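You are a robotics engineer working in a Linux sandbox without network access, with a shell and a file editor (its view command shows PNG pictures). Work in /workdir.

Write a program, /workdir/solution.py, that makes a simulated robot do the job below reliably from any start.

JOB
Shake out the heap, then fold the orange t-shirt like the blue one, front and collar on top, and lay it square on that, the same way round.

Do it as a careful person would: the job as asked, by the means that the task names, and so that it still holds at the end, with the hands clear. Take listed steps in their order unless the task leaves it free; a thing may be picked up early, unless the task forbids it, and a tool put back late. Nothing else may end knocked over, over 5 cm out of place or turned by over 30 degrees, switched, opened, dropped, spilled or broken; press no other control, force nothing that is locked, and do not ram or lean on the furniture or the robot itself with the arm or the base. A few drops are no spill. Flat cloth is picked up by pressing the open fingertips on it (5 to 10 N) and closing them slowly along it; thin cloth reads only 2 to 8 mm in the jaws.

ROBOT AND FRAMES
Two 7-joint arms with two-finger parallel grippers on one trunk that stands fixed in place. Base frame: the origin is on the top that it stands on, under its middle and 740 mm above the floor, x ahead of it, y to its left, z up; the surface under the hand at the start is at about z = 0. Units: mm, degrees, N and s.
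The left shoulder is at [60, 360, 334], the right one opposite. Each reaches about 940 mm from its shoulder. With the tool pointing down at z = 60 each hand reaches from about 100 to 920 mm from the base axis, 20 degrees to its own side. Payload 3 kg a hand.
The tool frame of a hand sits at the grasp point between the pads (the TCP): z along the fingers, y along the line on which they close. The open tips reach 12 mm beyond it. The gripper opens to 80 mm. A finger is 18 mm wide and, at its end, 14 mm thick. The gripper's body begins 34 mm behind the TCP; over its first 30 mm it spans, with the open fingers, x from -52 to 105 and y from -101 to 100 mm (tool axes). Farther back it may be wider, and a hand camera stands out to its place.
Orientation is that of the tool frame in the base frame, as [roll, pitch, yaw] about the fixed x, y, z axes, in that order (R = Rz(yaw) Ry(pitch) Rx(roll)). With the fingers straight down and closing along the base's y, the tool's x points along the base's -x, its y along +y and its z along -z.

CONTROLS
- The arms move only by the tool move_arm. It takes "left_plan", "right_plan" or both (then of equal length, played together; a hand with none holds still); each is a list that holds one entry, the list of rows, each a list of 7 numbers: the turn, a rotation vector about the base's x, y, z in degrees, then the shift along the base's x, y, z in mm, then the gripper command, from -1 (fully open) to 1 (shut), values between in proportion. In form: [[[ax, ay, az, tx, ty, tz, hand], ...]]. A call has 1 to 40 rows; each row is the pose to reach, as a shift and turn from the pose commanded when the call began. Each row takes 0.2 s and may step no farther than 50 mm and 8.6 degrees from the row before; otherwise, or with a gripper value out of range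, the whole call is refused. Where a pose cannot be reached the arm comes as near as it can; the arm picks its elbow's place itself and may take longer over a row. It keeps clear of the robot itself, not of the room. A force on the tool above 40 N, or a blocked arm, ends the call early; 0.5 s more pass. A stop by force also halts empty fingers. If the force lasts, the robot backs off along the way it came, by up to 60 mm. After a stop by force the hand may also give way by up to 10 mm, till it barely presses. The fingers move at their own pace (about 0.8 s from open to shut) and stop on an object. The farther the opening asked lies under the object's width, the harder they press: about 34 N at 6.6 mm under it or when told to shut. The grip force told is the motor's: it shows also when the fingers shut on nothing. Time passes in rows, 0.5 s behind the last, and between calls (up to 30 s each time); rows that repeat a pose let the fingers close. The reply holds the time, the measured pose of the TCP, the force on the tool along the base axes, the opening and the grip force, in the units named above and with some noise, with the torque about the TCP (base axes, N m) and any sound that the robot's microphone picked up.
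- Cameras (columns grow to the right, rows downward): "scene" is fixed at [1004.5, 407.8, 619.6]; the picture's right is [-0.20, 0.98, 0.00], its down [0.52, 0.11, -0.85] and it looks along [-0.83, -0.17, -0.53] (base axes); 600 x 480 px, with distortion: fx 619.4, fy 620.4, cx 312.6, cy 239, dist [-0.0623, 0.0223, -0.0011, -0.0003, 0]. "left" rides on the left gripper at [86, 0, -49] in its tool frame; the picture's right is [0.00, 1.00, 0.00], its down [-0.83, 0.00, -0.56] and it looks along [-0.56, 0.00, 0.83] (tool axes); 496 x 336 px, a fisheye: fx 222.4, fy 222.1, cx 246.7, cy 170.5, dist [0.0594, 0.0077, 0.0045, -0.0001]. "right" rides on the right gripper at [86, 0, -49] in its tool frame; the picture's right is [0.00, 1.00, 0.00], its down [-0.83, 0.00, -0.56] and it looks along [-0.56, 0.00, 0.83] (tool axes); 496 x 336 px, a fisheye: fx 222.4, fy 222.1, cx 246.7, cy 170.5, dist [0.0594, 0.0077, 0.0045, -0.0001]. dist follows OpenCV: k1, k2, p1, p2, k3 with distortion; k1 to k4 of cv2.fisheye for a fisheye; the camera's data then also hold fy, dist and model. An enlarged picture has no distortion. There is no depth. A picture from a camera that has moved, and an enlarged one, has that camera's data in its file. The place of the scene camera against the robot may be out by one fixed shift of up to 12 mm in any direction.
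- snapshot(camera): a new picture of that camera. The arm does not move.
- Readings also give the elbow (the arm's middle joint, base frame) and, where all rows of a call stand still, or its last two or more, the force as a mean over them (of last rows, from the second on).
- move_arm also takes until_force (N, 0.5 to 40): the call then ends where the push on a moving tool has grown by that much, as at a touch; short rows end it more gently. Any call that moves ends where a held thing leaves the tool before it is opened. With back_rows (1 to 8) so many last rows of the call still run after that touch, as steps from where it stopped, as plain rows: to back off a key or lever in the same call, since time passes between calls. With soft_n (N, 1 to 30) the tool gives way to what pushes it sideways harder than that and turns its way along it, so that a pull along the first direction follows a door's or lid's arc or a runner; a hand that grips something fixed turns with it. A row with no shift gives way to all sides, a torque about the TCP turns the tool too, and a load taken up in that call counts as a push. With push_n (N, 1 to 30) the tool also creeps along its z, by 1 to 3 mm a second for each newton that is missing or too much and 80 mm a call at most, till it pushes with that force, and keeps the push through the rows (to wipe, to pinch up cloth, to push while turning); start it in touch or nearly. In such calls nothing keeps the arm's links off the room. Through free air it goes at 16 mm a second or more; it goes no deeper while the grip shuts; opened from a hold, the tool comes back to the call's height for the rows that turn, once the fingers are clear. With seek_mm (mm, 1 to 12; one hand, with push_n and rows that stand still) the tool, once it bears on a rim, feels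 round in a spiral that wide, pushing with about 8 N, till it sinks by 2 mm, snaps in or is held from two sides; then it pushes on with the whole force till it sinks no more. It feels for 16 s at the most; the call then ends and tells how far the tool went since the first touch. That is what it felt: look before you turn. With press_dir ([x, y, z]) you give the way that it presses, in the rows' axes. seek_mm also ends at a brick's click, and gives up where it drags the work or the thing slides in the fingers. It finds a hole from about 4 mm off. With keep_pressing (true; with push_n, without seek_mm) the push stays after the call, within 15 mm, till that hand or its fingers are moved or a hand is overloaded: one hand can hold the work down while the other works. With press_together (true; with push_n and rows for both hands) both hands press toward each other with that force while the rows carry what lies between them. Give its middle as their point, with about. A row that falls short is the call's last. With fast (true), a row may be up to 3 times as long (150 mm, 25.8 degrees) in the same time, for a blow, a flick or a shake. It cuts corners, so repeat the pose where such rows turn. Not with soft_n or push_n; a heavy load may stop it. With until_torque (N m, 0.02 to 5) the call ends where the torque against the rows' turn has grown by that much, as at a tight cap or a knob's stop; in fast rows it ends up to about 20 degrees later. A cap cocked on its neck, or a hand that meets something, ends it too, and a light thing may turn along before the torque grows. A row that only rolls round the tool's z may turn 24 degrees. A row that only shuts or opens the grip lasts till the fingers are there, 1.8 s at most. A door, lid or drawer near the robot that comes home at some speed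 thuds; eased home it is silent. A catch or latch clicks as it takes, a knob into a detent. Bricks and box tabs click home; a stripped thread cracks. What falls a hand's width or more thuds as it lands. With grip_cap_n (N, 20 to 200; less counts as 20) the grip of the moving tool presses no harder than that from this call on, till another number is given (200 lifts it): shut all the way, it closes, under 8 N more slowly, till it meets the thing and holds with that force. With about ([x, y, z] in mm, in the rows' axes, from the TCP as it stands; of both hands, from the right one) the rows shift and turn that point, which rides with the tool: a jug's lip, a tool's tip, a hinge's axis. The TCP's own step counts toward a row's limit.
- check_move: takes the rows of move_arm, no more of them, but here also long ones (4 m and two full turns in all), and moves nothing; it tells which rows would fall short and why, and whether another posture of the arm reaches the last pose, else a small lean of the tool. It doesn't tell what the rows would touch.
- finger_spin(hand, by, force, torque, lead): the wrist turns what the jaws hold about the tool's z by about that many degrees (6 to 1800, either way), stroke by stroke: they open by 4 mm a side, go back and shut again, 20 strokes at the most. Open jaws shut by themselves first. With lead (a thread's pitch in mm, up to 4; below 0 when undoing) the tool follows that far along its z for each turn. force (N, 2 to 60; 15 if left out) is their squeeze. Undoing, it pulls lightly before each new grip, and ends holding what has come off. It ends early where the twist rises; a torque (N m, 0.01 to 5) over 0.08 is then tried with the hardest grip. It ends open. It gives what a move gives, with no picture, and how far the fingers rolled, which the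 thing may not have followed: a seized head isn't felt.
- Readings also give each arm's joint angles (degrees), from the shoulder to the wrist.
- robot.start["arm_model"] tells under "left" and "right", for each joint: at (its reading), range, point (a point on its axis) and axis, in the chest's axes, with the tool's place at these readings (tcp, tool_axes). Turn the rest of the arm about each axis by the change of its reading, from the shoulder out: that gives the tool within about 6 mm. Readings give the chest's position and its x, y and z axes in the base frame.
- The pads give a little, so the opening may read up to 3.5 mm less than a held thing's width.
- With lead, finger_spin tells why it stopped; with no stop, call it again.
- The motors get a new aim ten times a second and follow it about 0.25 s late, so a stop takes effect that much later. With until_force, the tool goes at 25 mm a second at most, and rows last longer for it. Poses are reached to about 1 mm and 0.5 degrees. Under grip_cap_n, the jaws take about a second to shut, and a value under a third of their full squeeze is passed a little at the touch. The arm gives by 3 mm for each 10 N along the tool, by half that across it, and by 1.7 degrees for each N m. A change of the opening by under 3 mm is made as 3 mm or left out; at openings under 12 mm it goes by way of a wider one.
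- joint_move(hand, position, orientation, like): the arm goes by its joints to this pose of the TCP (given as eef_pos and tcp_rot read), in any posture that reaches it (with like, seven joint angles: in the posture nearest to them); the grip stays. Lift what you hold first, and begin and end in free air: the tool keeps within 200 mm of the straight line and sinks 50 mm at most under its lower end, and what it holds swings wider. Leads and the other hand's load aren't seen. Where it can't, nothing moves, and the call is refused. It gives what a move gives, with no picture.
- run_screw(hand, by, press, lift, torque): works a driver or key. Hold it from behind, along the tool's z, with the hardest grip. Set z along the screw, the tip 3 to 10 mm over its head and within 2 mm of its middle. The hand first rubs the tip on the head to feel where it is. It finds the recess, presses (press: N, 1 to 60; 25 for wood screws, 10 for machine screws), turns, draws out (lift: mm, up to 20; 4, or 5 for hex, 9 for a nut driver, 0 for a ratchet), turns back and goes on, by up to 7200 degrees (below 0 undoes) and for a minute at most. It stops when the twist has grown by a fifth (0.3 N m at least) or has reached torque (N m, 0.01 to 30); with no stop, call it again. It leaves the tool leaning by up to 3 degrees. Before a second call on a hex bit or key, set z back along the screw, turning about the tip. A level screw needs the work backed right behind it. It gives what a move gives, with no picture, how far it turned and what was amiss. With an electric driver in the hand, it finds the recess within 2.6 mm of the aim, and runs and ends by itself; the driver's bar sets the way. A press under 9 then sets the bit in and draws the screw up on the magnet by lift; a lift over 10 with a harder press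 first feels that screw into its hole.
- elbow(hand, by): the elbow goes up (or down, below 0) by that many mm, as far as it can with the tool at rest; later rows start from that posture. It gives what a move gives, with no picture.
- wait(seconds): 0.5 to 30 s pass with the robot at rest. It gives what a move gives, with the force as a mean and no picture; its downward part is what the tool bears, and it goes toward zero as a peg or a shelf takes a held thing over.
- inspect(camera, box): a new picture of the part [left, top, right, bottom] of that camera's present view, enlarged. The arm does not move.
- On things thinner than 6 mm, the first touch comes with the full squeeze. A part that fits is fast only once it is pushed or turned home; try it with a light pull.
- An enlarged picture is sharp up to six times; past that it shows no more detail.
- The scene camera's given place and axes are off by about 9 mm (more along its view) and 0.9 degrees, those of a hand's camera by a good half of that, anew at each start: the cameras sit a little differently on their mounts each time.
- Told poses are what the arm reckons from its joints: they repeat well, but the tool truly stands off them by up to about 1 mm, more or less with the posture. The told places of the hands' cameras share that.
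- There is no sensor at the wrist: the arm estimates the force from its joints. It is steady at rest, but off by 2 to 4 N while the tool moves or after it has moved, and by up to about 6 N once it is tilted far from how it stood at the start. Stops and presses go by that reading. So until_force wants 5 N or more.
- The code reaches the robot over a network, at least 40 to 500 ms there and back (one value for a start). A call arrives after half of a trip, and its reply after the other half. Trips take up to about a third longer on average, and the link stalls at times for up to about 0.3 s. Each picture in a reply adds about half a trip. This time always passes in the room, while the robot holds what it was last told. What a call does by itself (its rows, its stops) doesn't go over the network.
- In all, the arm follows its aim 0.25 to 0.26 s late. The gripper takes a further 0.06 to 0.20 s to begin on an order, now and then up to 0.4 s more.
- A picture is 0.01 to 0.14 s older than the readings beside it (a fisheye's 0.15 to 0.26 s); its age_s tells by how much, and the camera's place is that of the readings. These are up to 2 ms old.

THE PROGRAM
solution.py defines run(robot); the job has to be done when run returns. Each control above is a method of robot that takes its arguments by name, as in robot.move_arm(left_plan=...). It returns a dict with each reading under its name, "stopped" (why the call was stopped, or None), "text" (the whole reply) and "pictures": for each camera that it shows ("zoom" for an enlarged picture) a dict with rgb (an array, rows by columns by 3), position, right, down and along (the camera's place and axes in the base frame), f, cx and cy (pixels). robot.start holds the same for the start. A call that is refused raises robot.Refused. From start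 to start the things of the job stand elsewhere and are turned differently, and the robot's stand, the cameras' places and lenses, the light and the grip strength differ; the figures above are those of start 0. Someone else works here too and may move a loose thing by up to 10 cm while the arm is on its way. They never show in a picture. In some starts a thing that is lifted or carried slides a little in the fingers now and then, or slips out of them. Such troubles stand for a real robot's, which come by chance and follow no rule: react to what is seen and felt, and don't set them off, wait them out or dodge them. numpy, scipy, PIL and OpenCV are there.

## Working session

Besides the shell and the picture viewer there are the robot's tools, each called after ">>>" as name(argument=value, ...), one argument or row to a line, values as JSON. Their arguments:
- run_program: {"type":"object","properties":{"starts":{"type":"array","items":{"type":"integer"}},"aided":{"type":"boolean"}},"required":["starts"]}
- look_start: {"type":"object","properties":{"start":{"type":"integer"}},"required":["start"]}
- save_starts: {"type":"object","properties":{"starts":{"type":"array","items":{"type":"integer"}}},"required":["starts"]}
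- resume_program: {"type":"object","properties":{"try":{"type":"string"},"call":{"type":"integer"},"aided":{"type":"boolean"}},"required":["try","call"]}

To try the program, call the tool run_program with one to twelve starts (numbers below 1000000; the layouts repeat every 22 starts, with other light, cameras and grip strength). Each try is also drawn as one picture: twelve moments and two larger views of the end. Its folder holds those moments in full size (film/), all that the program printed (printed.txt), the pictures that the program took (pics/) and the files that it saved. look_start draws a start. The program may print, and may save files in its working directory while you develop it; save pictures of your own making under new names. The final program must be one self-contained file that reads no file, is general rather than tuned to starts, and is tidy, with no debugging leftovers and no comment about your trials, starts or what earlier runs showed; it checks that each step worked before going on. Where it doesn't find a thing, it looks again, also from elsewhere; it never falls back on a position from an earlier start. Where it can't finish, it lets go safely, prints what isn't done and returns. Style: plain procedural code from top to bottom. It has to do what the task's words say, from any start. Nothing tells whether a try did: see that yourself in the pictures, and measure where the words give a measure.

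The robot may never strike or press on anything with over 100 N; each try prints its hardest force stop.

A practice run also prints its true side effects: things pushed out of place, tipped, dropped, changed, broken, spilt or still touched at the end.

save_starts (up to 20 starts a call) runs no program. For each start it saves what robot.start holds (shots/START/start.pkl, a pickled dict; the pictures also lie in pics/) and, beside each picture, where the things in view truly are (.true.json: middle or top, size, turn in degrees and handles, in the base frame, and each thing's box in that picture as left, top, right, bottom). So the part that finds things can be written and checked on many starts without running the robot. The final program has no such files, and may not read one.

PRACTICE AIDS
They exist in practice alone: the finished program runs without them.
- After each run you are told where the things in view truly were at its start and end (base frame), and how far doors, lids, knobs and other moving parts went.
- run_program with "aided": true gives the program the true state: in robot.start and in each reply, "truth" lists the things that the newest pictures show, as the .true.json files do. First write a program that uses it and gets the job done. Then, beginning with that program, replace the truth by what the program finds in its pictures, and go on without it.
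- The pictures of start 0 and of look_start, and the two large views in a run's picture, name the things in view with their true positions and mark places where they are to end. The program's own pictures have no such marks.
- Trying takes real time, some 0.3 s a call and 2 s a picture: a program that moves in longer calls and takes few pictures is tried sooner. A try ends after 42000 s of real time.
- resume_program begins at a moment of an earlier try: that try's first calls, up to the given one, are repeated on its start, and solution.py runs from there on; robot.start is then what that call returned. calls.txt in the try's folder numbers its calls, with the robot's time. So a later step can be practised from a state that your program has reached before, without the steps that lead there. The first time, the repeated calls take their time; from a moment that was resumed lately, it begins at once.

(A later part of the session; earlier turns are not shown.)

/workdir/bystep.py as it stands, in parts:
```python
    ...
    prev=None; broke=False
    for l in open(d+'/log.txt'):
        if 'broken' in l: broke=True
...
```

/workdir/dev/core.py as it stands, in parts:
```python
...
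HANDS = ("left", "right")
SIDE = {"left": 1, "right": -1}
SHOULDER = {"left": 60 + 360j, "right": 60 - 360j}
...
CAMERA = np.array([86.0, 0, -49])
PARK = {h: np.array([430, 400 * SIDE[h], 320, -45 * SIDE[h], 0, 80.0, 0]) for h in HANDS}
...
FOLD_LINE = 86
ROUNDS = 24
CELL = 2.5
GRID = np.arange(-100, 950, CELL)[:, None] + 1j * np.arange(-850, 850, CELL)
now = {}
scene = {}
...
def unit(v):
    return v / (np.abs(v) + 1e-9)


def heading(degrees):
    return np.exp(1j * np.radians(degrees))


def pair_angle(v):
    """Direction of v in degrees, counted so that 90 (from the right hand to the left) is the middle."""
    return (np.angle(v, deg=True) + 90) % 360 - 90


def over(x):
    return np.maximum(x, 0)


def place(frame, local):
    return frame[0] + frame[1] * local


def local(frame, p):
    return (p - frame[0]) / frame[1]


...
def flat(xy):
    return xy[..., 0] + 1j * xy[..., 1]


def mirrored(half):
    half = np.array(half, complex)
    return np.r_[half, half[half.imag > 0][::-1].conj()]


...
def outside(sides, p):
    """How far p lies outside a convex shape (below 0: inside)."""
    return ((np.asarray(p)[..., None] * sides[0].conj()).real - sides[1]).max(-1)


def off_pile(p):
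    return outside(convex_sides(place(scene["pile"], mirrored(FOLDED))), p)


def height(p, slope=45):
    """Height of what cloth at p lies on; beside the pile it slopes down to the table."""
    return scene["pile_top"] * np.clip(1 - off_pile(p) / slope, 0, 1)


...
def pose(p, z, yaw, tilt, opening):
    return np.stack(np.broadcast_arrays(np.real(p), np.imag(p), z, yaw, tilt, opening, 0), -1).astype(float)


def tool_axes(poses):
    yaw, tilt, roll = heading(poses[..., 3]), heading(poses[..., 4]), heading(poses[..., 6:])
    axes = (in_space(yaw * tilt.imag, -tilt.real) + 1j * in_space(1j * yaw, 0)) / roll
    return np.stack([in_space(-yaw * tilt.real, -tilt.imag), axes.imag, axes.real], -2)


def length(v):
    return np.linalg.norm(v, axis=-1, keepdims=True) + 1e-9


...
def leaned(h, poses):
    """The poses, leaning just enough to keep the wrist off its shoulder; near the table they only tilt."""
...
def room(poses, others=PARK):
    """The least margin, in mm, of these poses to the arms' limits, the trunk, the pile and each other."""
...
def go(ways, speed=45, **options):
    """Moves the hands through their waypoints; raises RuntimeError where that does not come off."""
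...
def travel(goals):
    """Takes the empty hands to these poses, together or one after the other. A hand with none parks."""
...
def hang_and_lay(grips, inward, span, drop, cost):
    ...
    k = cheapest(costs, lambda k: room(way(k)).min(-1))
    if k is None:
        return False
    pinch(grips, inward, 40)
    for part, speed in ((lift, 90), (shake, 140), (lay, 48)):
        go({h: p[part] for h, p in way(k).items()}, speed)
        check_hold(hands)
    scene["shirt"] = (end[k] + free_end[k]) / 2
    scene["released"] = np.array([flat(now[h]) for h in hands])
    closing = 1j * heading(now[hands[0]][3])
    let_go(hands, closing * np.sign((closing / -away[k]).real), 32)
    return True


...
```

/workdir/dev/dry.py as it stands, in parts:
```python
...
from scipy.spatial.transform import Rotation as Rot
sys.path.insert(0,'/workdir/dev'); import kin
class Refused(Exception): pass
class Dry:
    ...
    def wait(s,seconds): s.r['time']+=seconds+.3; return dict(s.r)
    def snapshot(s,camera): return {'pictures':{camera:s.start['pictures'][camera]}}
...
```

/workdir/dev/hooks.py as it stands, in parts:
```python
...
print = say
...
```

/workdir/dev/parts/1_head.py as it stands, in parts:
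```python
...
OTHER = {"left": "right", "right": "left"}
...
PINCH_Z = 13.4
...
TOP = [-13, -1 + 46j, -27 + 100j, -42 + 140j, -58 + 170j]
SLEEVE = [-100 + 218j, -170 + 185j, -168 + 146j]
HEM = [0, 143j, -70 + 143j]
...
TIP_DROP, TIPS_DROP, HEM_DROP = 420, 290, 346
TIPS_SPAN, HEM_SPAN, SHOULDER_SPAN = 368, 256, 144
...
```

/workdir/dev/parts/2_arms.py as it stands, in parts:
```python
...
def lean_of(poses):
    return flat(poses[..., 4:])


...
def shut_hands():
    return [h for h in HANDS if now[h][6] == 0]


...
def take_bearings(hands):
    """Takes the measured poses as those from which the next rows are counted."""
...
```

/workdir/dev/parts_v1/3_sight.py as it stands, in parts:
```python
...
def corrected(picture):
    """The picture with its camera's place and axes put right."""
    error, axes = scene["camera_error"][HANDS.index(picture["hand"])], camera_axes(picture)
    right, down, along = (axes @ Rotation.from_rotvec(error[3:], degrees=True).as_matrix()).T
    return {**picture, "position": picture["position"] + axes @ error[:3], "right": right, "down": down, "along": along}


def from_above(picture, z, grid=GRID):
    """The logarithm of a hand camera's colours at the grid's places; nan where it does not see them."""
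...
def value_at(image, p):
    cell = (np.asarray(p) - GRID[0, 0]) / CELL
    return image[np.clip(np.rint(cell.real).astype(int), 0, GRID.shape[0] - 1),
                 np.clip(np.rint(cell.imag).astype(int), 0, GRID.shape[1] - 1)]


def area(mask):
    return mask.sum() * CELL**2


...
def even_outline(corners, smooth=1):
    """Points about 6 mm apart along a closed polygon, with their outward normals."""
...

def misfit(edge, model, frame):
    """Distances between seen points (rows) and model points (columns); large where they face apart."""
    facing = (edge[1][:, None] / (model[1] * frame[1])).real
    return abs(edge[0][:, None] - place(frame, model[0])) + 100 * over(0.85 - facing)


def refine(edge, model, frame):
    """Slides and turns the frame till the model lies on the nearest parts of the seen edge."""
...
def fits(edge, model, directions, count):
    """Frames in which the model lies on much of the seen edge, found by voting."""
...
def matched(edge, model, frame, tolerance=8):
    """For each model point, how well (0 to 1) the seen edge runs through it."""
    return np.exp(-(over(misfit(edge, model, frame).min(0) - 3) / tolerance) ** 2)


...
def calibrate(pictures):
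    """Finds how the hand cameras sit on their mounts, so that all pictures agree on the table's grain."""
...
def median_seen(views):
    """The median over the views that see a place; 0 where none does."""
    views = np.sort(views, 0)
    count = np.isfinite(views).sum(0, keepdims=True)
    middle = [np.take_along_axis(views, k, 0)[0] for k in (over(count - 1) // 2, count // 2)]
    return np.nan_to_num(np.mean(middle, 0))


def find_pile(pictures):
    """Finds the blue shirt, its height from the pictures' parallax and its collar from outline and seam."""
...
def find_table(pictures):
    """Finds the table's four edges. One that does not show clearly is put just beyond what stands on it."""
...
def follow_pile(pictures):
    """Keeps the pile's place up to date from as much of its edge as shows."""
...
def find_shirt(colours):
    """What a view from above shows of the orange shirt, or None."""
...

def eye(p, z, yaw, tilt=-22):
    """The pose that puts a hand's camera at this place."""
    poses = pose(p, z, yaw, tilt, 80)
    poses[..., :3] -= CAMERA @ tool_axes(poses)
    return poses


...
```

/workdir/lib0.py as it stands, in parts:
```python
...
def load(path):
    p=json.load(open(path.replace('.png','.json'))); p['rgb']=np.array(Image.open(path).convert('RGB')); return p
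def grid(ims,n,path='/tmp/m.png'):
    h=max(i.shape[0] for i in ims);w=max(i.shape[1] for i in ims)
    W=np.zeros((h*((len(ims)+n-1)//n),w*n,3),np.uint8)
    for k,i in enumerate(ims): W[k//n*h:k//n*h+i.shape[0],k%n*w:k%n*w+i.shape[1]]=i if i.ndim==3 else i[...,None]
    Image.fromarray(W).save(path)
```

```bash
cd /workdir; python3 - <<'E'
s=open('dev/parts_v1/3_sight.py').read()
i=s.index('def eye(')
s=s[:i]+'''def eye(p, z, yaw, tilt=22):
    """The pose that puts a hand's camera at this place, looking nearly straight down."""
    poses = pose(p, z, yaw, tilt * heading(yaw), 80)
    poses[..., :3] -= CAMERA @ tool_axes(poses)
    return poses


def snap(hands):
    now["robot"].wait(seconds=0.5)
    return [{**now["robot"].snapshot(camera=h)["pictures"][h], "hand": h} for h in hands]


def survey(turn=0):
    """Looks over the whole table from six places; gives the middle of the orange shirt, or None."""
    pictures = []
    for p, z, yaw, tilt in ((400 + 200j, 620, 0, 22), (430 + 400j, 500, -80, 22), (520 + 230j, 520, -165, 30)):
        travel({h: eye(p.real + 1j * SIDE[h] * (p.imag + 2 * turn), z, SIDE[h] * (yaw + turn), tilt) for h in HANDS})
        pictures += snap(HANDS)
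    calibrate(pictures)
    pictures = [corrected(p) for p in pictures]
    if not find_pile(pictures):
        return None
    find_table(pictures)
    shirt = find_shirt(median_seen([from_above(p, 4) for p in pictures]))
    return shirt and shirt["middle"]


def glance(p, z=520):
    """Looks down on p with an empty hand; gives what shows of the shirt, or None."""
    choices = []
    for h in HANDS:
        if h not in shut_hands():
            poses = eye(p, z, -90 * SIDE[h] + np.arange(-120, 121, 15))
            effort = abs(poses[:, 3] - now[h][3]) + abs(p - SHOULDER[h]) - 30 * np.minimum(room({h: poses}), 25)
            choices.append((effort.min(), h, poses[effort.argmin()]))
    _, h, goal = min(choices, key=lambda c: c[0])
    travel({h: goal})
    picture = corrected(snap([h])[0])
    follow_pile([picture])
    shirt = find_shirt(from_above(picture, height(GRID) + 4))
    if shirt:
        scene["shirt"] = shirt["middle"]
    return shirt


def look():
    """Looks at the shirt where it is thought to lie, and again till all of it is in view."""
    for z in (540, 580, 620):
        shirt = glance(scene["shirt"], z)
        if shirt and shirt["whole"]:
            break
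    return shirt


'''
s=s.replace('''def misfit(edge, model, frame):''','''def pattern(half):
    """The points and normals of a symmetric piece of outline that is open at its near end."""
    corners = mirrored(half)
    points, normals = even_outline(corners)
    return part_of((points, normals), (abs(points.real - corners[-1].real) > 1) | (abs(points.imag) > corners[-1].imag))


def part_of(edge, chosen):
    return edge[0][chosen], edge[1][chosen]


def misfit(edge, model, frame):''')
open('dev/parts/3_sight.py','w').write(s)
E
cat > dev/parts/4_cloth.py <<'E'
# ---------------------------------------------------------------- handling cloth

def holding(hands, middle, z, angle, span=0):
    """Poses of shut hands that stand span apart along angle, with their cameras outward."""
    poses = {}
    for h in hands:
        outward = SIDE[h] * heading(angle)
        p = middle + outward * span / 2
        lean = 10 * outward * (len(hands) == 2) * (np.asarray(span) < 200)
        poses[h] = pose(p, np.maximum(z, height(p, 5) + 22), angle - 90 - 90 * SIDE[h], lean)
    return poses


def descent(h, grip, opening, inward, levels):
    """Poses so far above a pinch, with the jaws open and the finger on the inward side over the grip."""
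    p = flat(grip) - inward * opening / 2
    lean = lean_of(leaned(h, pose(p, PINCH_Z, grip[..., 3], lean_of(grip))))
    z = PINCH_Z + 0.15 * abs(lean) + scene["pile_top"] * (off_pile(p) < -5)
    return pose(p[..., None], z[..., None] + levels, grip[..., 3:4], lean[..., None], opening)


def pinch_room(grips, opening, inward=0):
    return room({h: descent(h, grip, opening, inward, [135, 60, 0]) for h, grip in grips.items()}).min(-1)


def holds(h, least=0.7):
    return h in shut_hands() and least < now["reply"][h + "_opening"] < 25


def check_hold(hands):
    for h in hands:
        if not holds(h):
            raise RuntimeError(f"the {h} hand holds no cloth")


def pinch(grips, opening, inward=0, least=1.5):
    """Presses the open fingertips on the cloth and shuts them slowly; the one on the inward side stands still."""
    above = {h: descent(h, grip, opening, inward, [135, 42]) for h, grip in grips.items()}
    travel({h: way[0] for h, way in above.items()})
    go({h: way[1] for h, way in above.items()}, 100)
    gaps = np.r_[np.linspace(opening, 12, 5), 0, 0]
    for h, grip in grips.items():
        way = descent(h, grip, opening, inward, [25, 20, 15, 10, 6, 4, 2])
        for deeper in (0, 0.6, 1.2):
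            go({h: way}, may_stop=True, until_force=12)
            z = max(way[-1, 2] - 2, now["reply"][h + "_eef_pos"][2] - 2.2) - deeper
            go({h: pose(flat(grip) - inward * gaps / 2, z + (gaps == 0), grip[3], lean_of(way[-1]), gaps)}, may_stop=True)
            if holds(h, least):
                break
            go({h: pose(flat(now[h]), now[h][2] + np.array([4, 4, 4]), grip[3], lean_of(now[h]), opening)})
    check_hold(grips)


def let_go(hands, toward, opening, stroke=0, climb=0):
    """Opens with one finger standing still, strokes the cloth's edge flat and rises."""
    shifts = toward * (opening * np.array([0.25] + [0.5] * 6) + stroke * np.array([0, 0, 0, 0.5, 1, 1, 1]))
    rises = np.array([0, 0, 0, climb / 2, climb, 50, 110])
    gaps = opening * np.array([0.5] + [1] * 6)
    keep = [0, 1, 2, 3, 4, 5, 6] if stroke > 20 else [0, 1, 2, 4, 5, 6] if stroke else [0, 1, 2, 5, 6]
    go({h: pose(flat(now[h]) + shifts, now[h][2] + rises, now[h][3], lean_of(now[h]), gaps)[keep] for h in hands})


def set_down(hands):
    """Lowers what these hands hold, opens them and lifts them clear."""
    ways = {}
    for h in hands:
        low = min(now[h][2], height(flat(now[h])) + 45)
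        ways[h] = pose(flat(now[h]), low + np.array([0, 0, 0, 0, 110]), now[h][3], 0, np.array([0, 34, 34, 34, 34]))
    go(ways)


def lift(goals, speed):
    """Peels the held shirt off the table and takes it to these poses."""
    pull = 0.4 * (scene["shirt"] - np.mean([flat(now[h]) for h in goals]))
    ways = {}
    for h, goal in goals.items():
        z = now[h][2] + (goal[2] - now[h][2]) * np.array([0.15, 0.5, 0.9])
        ways[h] = np.vstack([pose(flat(now[h]) + pull * np.array([0.2, 0.8, 1]), z, now[h][3], lean_of(now[h])), goal])
    go(ways, speed)
    check_hold(goals)


def recover(keep_hold):
    """After a hitch: opens the hands and lifts them clear. One that holds the shirt up may keep it."""
    now["reply"] = now["robot"].wait(seconds=0.5)
    take_bearings(HANDS)
    keeper = [h for h in HANDS if keep_hold and holds(h) and now[h][2] > 120][:1]
    for h in HANDS:
        try:
            if h in keeper:
                scene["shirt"] = flat(now[h])
            elif holds(h) and not keeper:
                set_down([h])
            elif now[h][6] == 0 or now[h][2] < 120:
                go({h: pose(flat(now[h]), np.maximum(now[h][2], [0, 0, 0, 150]), now[h][3], lean_of(now[h]), 34)})
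        except (RuntimeError, now["robot"].Refused) as hitch:
            print("while letting go:", hitch)


# ---------------------------------------------------------------- choosing places

def awkward(h, p):
    """How hard it is for this hand to work at p."""
    reach = abs(p - SHOULDER[h])
    return over(310 - reach) + 2 * over(280 - reach) + over(reach - 680) + over(170 - np.real(p))


def pair_cost(frame, spot):
    """How hard it is to work with the left hand at this spot of the frame and the right one opposite."""
    askew = abs(np.angle(frame[1], deg=True))
    return awkward("left", place(frame, spot)) + awkward("right", place(frame, np.conj(spot))) + askew / 4


def crowding(frame, half):
    """How far a cloth of this half outline would reach onto the pile, against the arms or over the table's edge."""
    free = [off_pile(GRID) - 15, -outside(scene["table"], GRID) - 5] + [abs(GRID - s) - 105 for s in SHOULDER.values()]
    points = place((frame[0][:, None], frame[1][:, None]), even_outline(mirrored(half))[0][::4])
    return over(-value_at(np.min(free, 0), points)).max(1)


def spots(xs, ys, angles, lengths=0):
    """Every combination of a place, a direction and a length."""
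    return [a.ravel() for a in np.meshgrid(xs[:, None] + 1j * ys, heading(angles), lengths)]


def cheapest(cost, margin):
    """The index of the cheapest candidate that leaves the arms room (margin gives that)."""
    for chunk in np.argsort(cost)[:1600].reshape(-1, 40):
        spare = margin(chunk)
        if spare.max() > 6:
            return chunk[np.argmin(cost[chunk] + over(20 - spare) + 1e4 * (spare <= 6))]
    raise RuntimeError("no room to lay the shirt")


E
cat > dev/parts/5_spread.py <<'E'
# ---------------------------------------------------------------- shaking out

def shake_and_lay(hands, frame, laid, cost, drop, spans):
    """Lifts the held shirt, shakes it and lays its free end out flat; the hands keep their hold.

    The cheapest of the candidates is taken: frame is where the free end comes to lie, pointing away
    from the hands, and laid is the length that is laid. Gives the frame that was taken.
    """
    def way(k):
        away, far = frame[1][k, None], laid[k, None]
        back = np.array([-20, -20, 5, 0, 0, 0]) + far * np.array([0, 0, 0, 0.5, 1, 1])
        z = np.minimum(drop - back + [95, 50, 0, 0, 0, 0], [np.inf] * 5 + [45])
        span = spans[0] + (spans[1] - spans[0]) * np.array([0, 0, 0, 0.5, 1, 1])
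        angle = pair_angle(away * (1j if len(hands) == 2 else -SIDE[hands[0]]))
        return holding(hands, frame[0][k, None] - away * back, z, angle, span)

    k = cheapest(cost, lambda k: room(way(k), PARK).min(-1))
    ways = way(k)
    lift({h: p[0] for h, p in ways.items()}, 90)
    go({h: p[0] + np.outer([-45, 45, -45, 45, 0, 0, 0], np.eye(7)[2]) for h, p in ways.items()}, 135)
    go({h: p[1:-1] for h, p in ways.items()})
    scene["shirt"] = frame[0][k] - frame[1][k] * min(laid[k], 280) / 2
    check_hold(hands)
    return frame[0][k], frame[1][k]


def lay_in_line(h):
    """Lays the shirt that hangs from this hand in a line, with its lowest tip toward the other hand."""
    end, away, laid = spots(np.arange(160, 401, 20), SIDE[h] * np.arange(20, 261, 20),
                            -90 * SIDE[h] + np.arange(-45, 46, 7.5), 270)
    frame = (end + away * laid, away)
    cost = 4 * crowding(frame, [20 + 60j, -300 + 70j]) + 2 * awkward(OTHER[h], place(frame, -24)) + awkward(h, end)
    return shake_and_lay([h], frame, laid, cost + abs(place(frame, -135) - 260) / 10, TIP_DROP, (0, 0))


def toward_trunk(longest):
    """Candidates for a lay with both hands that ends before the trunk: frames, lengths and the cost of the hands' place."""
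    end, away, laid = spots(np.arange(110, 291, 15), np.arange(-90, 91, 15), np.arange(-45, 46, 7.5), np.arange(longest, 99, -10))
    return (end + away * laid, away), laid, longest - laid + 0.15 * pair_cost((end, away), 130j)


def lay_by_tips(span):
    """Lays out what hangs below the two held tips; below both sleeves that is the hem."""
    frame, laid, cost = toward_trunk(190)
    cost += 6 * crowding(frame, [150j, -90 + 170j, -190 + 170j]) + pair_cost(frame, -30 + 128j)
    return shake_and_lay(HANDS, frame, laid, cost, TIPS_DROP, (span, min(span, 260)))


def lay_by_hem(grips, inward):
    """Takes the hem's corners and lays the shirt out with its collar away from the robot."""
    pinch(grips, 30, inward)
    frame, laid, cost = toward_trunk(HEM_DROP - 6)
    cost += 6 * crowding(frame, [55j, -50 + 175j, -100 + 205j, -170 + 185j, -250 + 145j]) + pair_cost(frame, -40 + 72j)
    cost += sum(np.minimum(*(awkward(h, place(frame, -102 + s)) for h in HANDS)) for s in (160j, -160j))
    scene["lay"] = "by the hem", shake_and_lay(HANDS, frame, laid, cost, HEM_DROP, (HEM_SPAN, HEM_SPAN))
    set_down(HANDS)


def take(hands, spot, inward):
    """Pinches this spot across the inward direction with the first of these hands that has room; gives that hand."""
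    angles = 90 + np.arange(-120, 121, 15)
    for h in hands:
        grips = holding([h], spot, 0, angles)
        spare = pinch_room(grips, 40)
        k = np.argmax(np.minimum(spare, 20) - abs(angles - 90) / 30 + 5 * abs((heading(angles) / inward).real))
        if spare[k] > 0:
            pinch({h: grips[h][k]}, 40)
            return h
    raise RuntimeError("the shirt is out of reach")


def just_inside(shirt, tip):
    """A spot on the cloth just inside this point of its outline, and the direction that leads there."""
    inward = unit(GRID[shirt["mask"] & (abs(GRID - tip) < 45)].mean() - tip)
    return tip + 24 * inward, inward


def outermost(shirt, frame, around, outward, within):
    """The outline's outermost point near this place of the frame."""
    points = local(frame, shirt["edge"][0])
    return shirt["edge"][0][np.argmax((points / outward).real - 100 * over(abs(points - around) - within))]


def best_fit(shirt, model, directions):
    frame = fits(shirt["edge"], model, directions, 1)[0]
    return matched(shirt["edge"], model, frame).mean(), frame


def face_up(shirt, around):
    return np.sum(abs(shirt["print"] - around) < 70) * CELL**2 > 1000


def flat_hem(shirt, lay):
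    """The grips for the hem's corners and their inward direction, if the hem lies flat there; else None."""
    share, frame = best_fit(shirt, pattern(HEM), lay[1] * heading(np.arange(-24, 25, 3)))
    left, right = (outermost(shirt, frame, 143j * side, 1 + 1j * side, 50) - frame[1] * (38 + 18j * side) for side in (1, -1))
    if share > 0.7:
        return holding(HANDS, (left + right) / 2, 0, pair_angle(left - right), abs(left - right)), 1j * unit(left - right)
    return None


def sleeve(shirt, frame, side):
    """The hand that has to take this sleeve for the shirt to end face down, and where to take it."""
    hand = HANDS[(side < 0) != face_up(shirt, place(frame, -145))]
    return hand, just_inside(shirt, outermost(shirt, frame, -110 + 190j * side, 1j * side, 80))


def free_sleeve(shirt, lay):
    """Where the shirt was laid by a diagonal: the frame of its top and the side of its free sleeve; else None."""
    model, found = pattern(TOP + SLEEVE), []
    for side in (1, -1):
        shown = part_of(model, side * model[0].imag > -100)
        found.append((*best_fit(shirt, shown, lay[1] * heading(-side * np.arange(16, 71, 3))), side))
    share, frame, side = max(found, key=lambda f: f[0])
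    return (frame, side) if share > 0.6 else None


def take_second_tip(h, owner):
    """Passes the shirt on till it hangs by a true tip in the owner's hand, and takes the lowest tip with the other.

    Gives that other hand and how far apart the hands may go. With no owner, the first hold does not count as a tip.
    """
    for _ in range(4):
        line = lay_in_line(h)
        for held in (True, False):
            shirt = glance(place(line, -60))
            if shirt is None:
                raise RuntimeError("the shirt is out of sight")
            tip = outermost(shirt, line, -120, 1, 220)
            drop = TIP_DROP + local(line, tip).real
            if held and h == owner and drop > 365:
                return take([OTHER[h]], *just_inside(shirt, tip)), min(drop - 50, TIPS_SPAN)
            if held:
                set_down([h])
        owner = OTHER[owner or h]
        h = take([owner, OTHER[owner]], *just_inside(shirt, tip))
    raise RuntimeError("the shirt stays tangled")


def spread(h, owner, by_sleeve=False):
    """From one hand's hold works toward a hold on both sleeves, and lays the shirt out from there."""
    scene["lay"] = None, None
    second, span = take_second_tip(h, owner)
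    lay = lay_by_tips(span)
    free = second if by_sleeve else OTHER[second]
    set_down([free])
    shirt = glance(place(lay, -70 + 70j * SIDE[free]))
    top = shirt and not flat_hem(shirt, lay) and free_sleeve(shirt, lay)
    if top and top[1] == SIDE[free] and abs(np.angle(top[0][1] / lay[1], deg=True)) < 52:
        hand, where = sleeve(shirt, *top)
        if hand == free:
            take([free], *where)
            lay = lay_by_tips(TIPS_SPAN)
    set_down(shut_hands())
    scene["lay"] = "by two tips", lay


def spread_by_sleeve(shirt, frame, sides):
    owner, where = min((sleeve(shirt, frame, side) for side in sides), key=lambda s: awkward(s[0], s[1][0]))
    spread(take([owner, OTHER[owner]], *where), owner, True)


def spread_anyhow(shirt):
    """Takes a heap by its middle and a shirt that lies more open by an outlying tip."""
    points, heap = shirt["edge"][0], area(shirt["mask"]) < 40000
    if heap:
        depth = cv2.distanceTransform(shirt["mask"].astype("u1"), cv2.DIST_L2, 3)
        spot, inward = GRID.ravel()[depth.argmax()] + 12 * scene["hitches"] * heading(now["dice"].uniform(0, 360)), 1j
    else:
        unsound = over(outside(scene["table"], points) + 30) + over(40 - off_pile(points))
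        unsound += np.minimum(*(awkward(h, points) for h in HANDS))
        luck = now["dice"].uniform(0, 5 + 40 * scene["hitches"], len(points))
        spot, inward = just_inside(shirt, points[np.argmax(abs(points - shirt["middle"]) - 2 * unsound + luck)])
    h = take(sorted(HANDS, key=lambda h: awkward(h, spot) + abs(spot - SHOULDER[h]) / 20), spot, inward)
    spread(h, None if heap else h)


E
cat > dev/parts/6_fold.py <<'E'
# ---------------------------------------------------------------- folding

def edge_along(shirt, frame, start, direction):
    """How far the cloth reaches from a point of the frame in this direction."""
    steps = np.arange(0, 260.0)
    on_cloth = value_at(shirt["mask"], place(frame, start + direction * steps))
    return steps[on_cloth.argmin()]


def widths(shirt, frame):
    """How far the cloth reaches to the left and to the right, at three places along the sleeves."""
    return np.array([[edge_along(shirt, frame, t, 1j * side) for t in (-70, -100, -130)] for side in (1, -1)])


def top_of(shirt, lay):
    """The frame of a shirt that was laid by its hem, and whether it lies ready to be folded."""
    model = pattern(TOP + [-165 + 170j, -175 + 145j, -260 + 145j])
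    model = part_of(model, (model[0].real > -58) | (model[0].real < -180))
    _, frame = best_fit(shirt, model, lay[1] * heading(np.arange(-12, 13, 2)))
    shoulders = matched(shirt["edge"], model, frame)[model[0].real > -58].mean()
    return frame, shoulders > 0.7 and widths(shirt, frame).min() > 135 and not face_up(shirt, place(frame, -145))


def fold_sleeve(shirt, frame, side):
    """Pinches the sleeve's edge and turns it over onto the back."""
    inward = -1j * side * frame[1]
    slack = edge_along(shirt, frame, -100, 1j * side) - 32 - FOLD_LINE
    start = place(frame, -100 + 1j * side * (FOLD_LINE + slack))
    goal = place(frame, -104 + 1j * side * (FOLD_LINE + 34 - slack))
    sweep = np.linspace(0, np.pi, 7)[1:]
    p = start + (goal - start) * (1 - np.cos(sweep)) / 2
    z = np.interp(sweep, [0, np.pi], [18, 30]) + 60 * np.sin(sweep)
    choices = []
    for h in HANDS:
        for angle in pair_angle(inward * np.array([1j, -1j])):
            grips, way = holding([h], start, 0, angle), holding([h], p, z, angle)
            spare = min(pinch_room(grips, 28, inward), room(way).min(), 30)
            choices.append((spare - abs(angle - 90) / 50 - awkward(h, start) / 10 - abs(start - SHOULDER[h]) / 100, spare, grips, way))
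    _, spare, grips, way = max(choices, key=lambda c: c[0])
    if spare < -5:
        raise RuntimeError("a sleeve is out of reach")
    pinch(grips, 28, inward)
    go(way)
    check_hold(grips)
    let_go(grips, inward, 30, 8, 15)


def fold_sleeves(shirt, frame):
    """Folds both sleeves in and checks the result; gives the new view and frame."""
    collar = pattern(TOP)
    collar = part_of(collar, abs(collar[0].imag) < FOLD_LINE - 10)
    for _ in range(2):
        still_out = widths(shirt, frame).min(1) > 135
        if not still_out.any():
            break
        for side in np.array([1, -1])[still_out]:
            fold_sleeve(shirt, frame, side)
        shirt = look()
        if shirt is None:
            raise RuntimeError("the shirt is out of sight")
        frame = refine(shirt["edge"], collar, frame)
    if abs(widths(shirt, frame).mean(1) - FOLD_LINE).max() > 24:
        raise RuntimeError("the sleeves do not lie folded")
    return shirt, frame


def s_way(frame, base):
    """The hands' way that lays the hanging shirt in this frame: hem first, then the chest back over it."""
    along = np.array([52, 52, -46, -114, -142, -112, -42, 15, 48])
    z = np.array([405, 365, 295, 210, 165, 180, 160, 108, 40])
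    origin, direction = np.asarray(frame[0])[..., None], np.asarray(frame[1])[..., None]
    return holding(HANDS, origin + direction * along, z + base, pair_angle(direction / 1j), SHOULDER_SPAN)


def free_spot():
    """A frame on the bare table where the folded shirt can be laid and be fetched by one hand."""
    spot, direction, _ = spots(np.arange(200, 601, 20), np.arange(-400, 401, 20), 180 + np.arange(-45, 46, 15))
    carrier = min(HANDS, key=lambda h: abs(scene["pile"][0] - SHOULDER[h]))
    frame = (spot, direction)
    cost = 6 * crowding(frame, [130 + 110j, -130 + 110j]) + 2 * awkward(carrier, place(frame, -60))
    cost += sum(pair_cost((spot, -direction), t + 72j) for t in (140, -110)) + abs(direction - scene["pile"][1]) * 20
    k = cheapest(cost, lambda k: room(s_way((spot[k], direction[k]), 0)).min(-1))
    return spot[k], direction[k]


def fold_in_half(shirt, frame):
    """Lifts the shirt by its shoulders and lays it folded on the pile, or beside it if both hands cannot get there."""
    spot = None if room(s_way(scene["pile"], scene["pile_top"])).min() > 2 else free_spot()
    edge = -60 + np.mean([edge_along(shirt, frame, -60 + s, 1) for s in (72j, -72j)])
    pinch(holding(HANDS, place(frame, edge - 31), 0, pair_angle(1j * frame[1]), SHOULDER_SPAN), 28, -frame[1], 2.6)
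    lift({h: way[0] for h, way in (s_way(spot, 0) if spot else s_way(scene["pile"], scene["pile_top"])).items()}, 45)
    follow_pile([corrected(p) for p in snap(HANDS)])
    target = spot or scene["pile"]
    scene["shirt"] = target[0]
    go(s_way(target, 0 if spot else scene["pile_top"]))
    check_hold(HANDS)
    let_go(HANDS, target[1], 24, 53)


def folded_frame(shirt):
    """The frame of the shirt if it lies neatly folded, front up, else None."""
    if not face_up(shirt, shirt["middle"]) or not 0.7 < area(shirt["mask"]) / 32000 < 1.4:
        return None
    points = shirt["edge"][0]
    turn = heading(cv2.minAreaRect(np.c_[points.real, points.imag].astype("f4"))[2]) * 1j ** np.arange(4)
    direction = turn[np.argmax(((shirt["middle"] - shirt["print"].mean()) / turn).real)]
    q = points / direction
    low, high = (np.percentile(q.real, k) + 1j * np.percentile(q.imag, k) for k in (2, 98))
    frame, size = ((low + high) / 2 * direction, direction), high - low
    filled = area(shirt["mask"]) / (size.real * size.imag)
    print_at = local(frame, shirt["print"].mean())
    neat = abs(size.real - 194) < 25 and abs(size.imag - 174) < 25 and filled > 0.85 and abs(print_at.imag) < 22
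    return frame if neat else None


def off_target(frame):
    """How far the folded shirt's corners are from where they belong."""
    corners = np.array([95 + 84j, 95 - 84j, -95 + 84j, -95 - 84j])
    miss = local(scene["pile"], place(frame, corners)) - corners
    return max(abs(miss.real).max(), abs(miss.imag).max())


def carry(shirt, frame):
    """Takes the folded shirt by the middle of its fold and lays it on the pile, collar end first."""
    start = place(frame, 46 - edge_along(shirt, frame, 0, -1))
    goal, direction = scene["pile"]
    p = np.r_[start + frame[1] * np.array([16, 76, 76]), goal + direction * np.array([95, 85, 10, -52])]
    z = np.r_[height(start) + np.array([90, 200, 240]), scene["pile_top"] + np.array([225, 160, 95, 27])]
    choices = []
    for h in HANDS:
        for first in pair_angle(frame[1] * np.array([1j, -1j])):
            for full_turn in (-360, 0, 360):
                turn = np.angle(direction / frame[1], deg=True) + full_turn
                grips = holding([h], start, 0, first)
                way = holding([h], p, z, first + turn * np.array([0, 0, 0, 1, 1, 1, 1]))
                spare = min(pinch_room(grips, 44, frame[1]), room(way).min(), 30)
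                choices.append((spare - abs(turn) / 50, grips, way))
    spare, grips, way = max(choices, key=lambda c: c[0])
    if spare < -8:
        raise RuntimeError("the pile is out of reach")
    pinch(grips, 44, frame[1], 4)
    go(way)
    check_hold(grips)
    scene["shirt"] = goal
    let_go(grips, -direction, 44)


# ---------------------------------------------------------------- the job

def advance():
    """Looks at the shirt and does the next step. True once it lies folded on the pile."""
    if shut_hands():
        return spread(shut_hands()[0], None)
    shirt = look() if scene["shirt"] is not None else None
    if shirt is None:
        scene["shirt"] = survey(now["dice"].uniform(-12, 12) if "camera_error" in scene else 0)
        return False
    how, lay = scene["lay"]
    if how == "folded" and (frame := folded_frame(shirt)):
        return off_target(frame) < 20 or carry(shirt, frame)
    if how == "by the hem" and scene["hitches"] < 2:
        frame, ready = top_of(shirt, lay)
        if not ready:
            return spread_by_sleeve(shirt, frame, (1, -1))
        fold_in_half(*fold_sleeves(shirt, frame))
        scene["lay"] = "folded", None
        return False
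    if how == "by two tips" and scene["hitches"] < 2:
        if (hem := flat_hem(shirt, lay)) and pinch_room(hem[0], 30, hem[1]) > -3:
            return lay_by_hem(*hem)
        if top := free_sleeve(shirt, lay):
            return spread_by_sleeve(shirt, top[0], top[1:])
    return spread_anyhow(shirt)


def run(robot):
    scene.clear()
    scene.update(shirt=None, lay=(None, None), hitches=0)
    now.clear()
    now.update(robot=robot, reply=robot.start, dice=np.random.default_rng(0))
    take_bearings(HANDS)
    for _ in range(ROUNDS):
        try:
            if advance():
                print("The orange t-shirt lies folded on the blue one.")
                return
            scene["hitches"] = 0
        except (RuntimeError, robot.Refused) as hitch:
            print("step broken off:", hitch)
            scene["hitches"] += 1
            recover(scene["hitches"] < 2)
    recover(False)
    print("Not done: the orange t-shirt does not lie neatly folded on the blue one.")
E
cat dev/parts/[1-6]_*.py > dev/core.py; cat > dev/t2.py <<'E'
# recognition on the saved looks of run 019 (far part only)
import sys,glob,re,pickle,numpy as np,cv2
sys.path.insert(0,'/workdir'); from lib0 import grid
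G={}; exec(open('/workdir/dev/core.py').read(),G); globals().update({k:v for k,v in G.items() if not k.startswith('__') and k!='grid'})
ims=[]
for d in sorted(glob.glob('/workdir/runs/019_*')):
    for l in open(d+'/log.txt'):
        m=re.match(r'L(\d+) .*step=(ends|sleeves) mid',l)
        if not m: continue
        S=pickle.load(open(f'{d}/s_{int(m[1]):02d}.pkl','rb')); scene.clear(); scene.update(S['scene'])
        if len(scene['released'])<2: continue
        sh=find_shirt(from_above(S['pic'],height(GRID)+4)); a,b=scene['released']; dd=1j*unit(a-b); dd*=np.sign(((sh['middle']-a)/dd).real)
        far=((sh['edge'][0]-(a+b)/2)/dd).real.max(); lay=((a+b)/2+dd*far,dd)
        sh['edge']=part_of(sh['edge'],local(lay,sh['edge'][0]).real>-140)
        hs,hf=best_fit(sh,pattern(HEM),dd*heading(np.arange(-24,25,3)))
        model=pattern(TOP+SLEEVE); F=[]
        for side in (1,-1):
            shown=part_of(model,side*model[0].imag>-100); F.append((*best_fit(sh,shown,dd*heading(-side*np.arange(16,71,3))),shown))
        g=place(lay,(100-1.5*np.arange(270)[:,None])+1j*(270-1.5*np.arange(360)))
        im=np.clip(np.exp(np.nan_to_num(from_above(S['pic'],height(g)+4,g)))*1.4,0,255).astype('u1')
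        def dots(P,c):
            for q in local(lay,P): cv2.circle(im,(int((270-q.imag)/1.5),int((100-q.real)/1.5)),1,c,-1)
        f=max(F,key=lambda f:f[0]); dots(place(f[1],f[2][0]),(0,255,255))
        if hs>.5: dots(place(hf,pattern(HEM)[0]),(255,255,255))
        cv2.putText(im,f'{d[-2:]} L{m[1]} hem {hs:.2f} top {F[0][0]:.2f} {F[1][0]:.2f} a{np.angle(f[1][1]/dd,deg=True):.0f}',(3,14),0,.45,(255,255,0),1); ims.append(im)
grid(ims[:30],5)
E
python3 dev/t2.py
```

```text
(no output)
```

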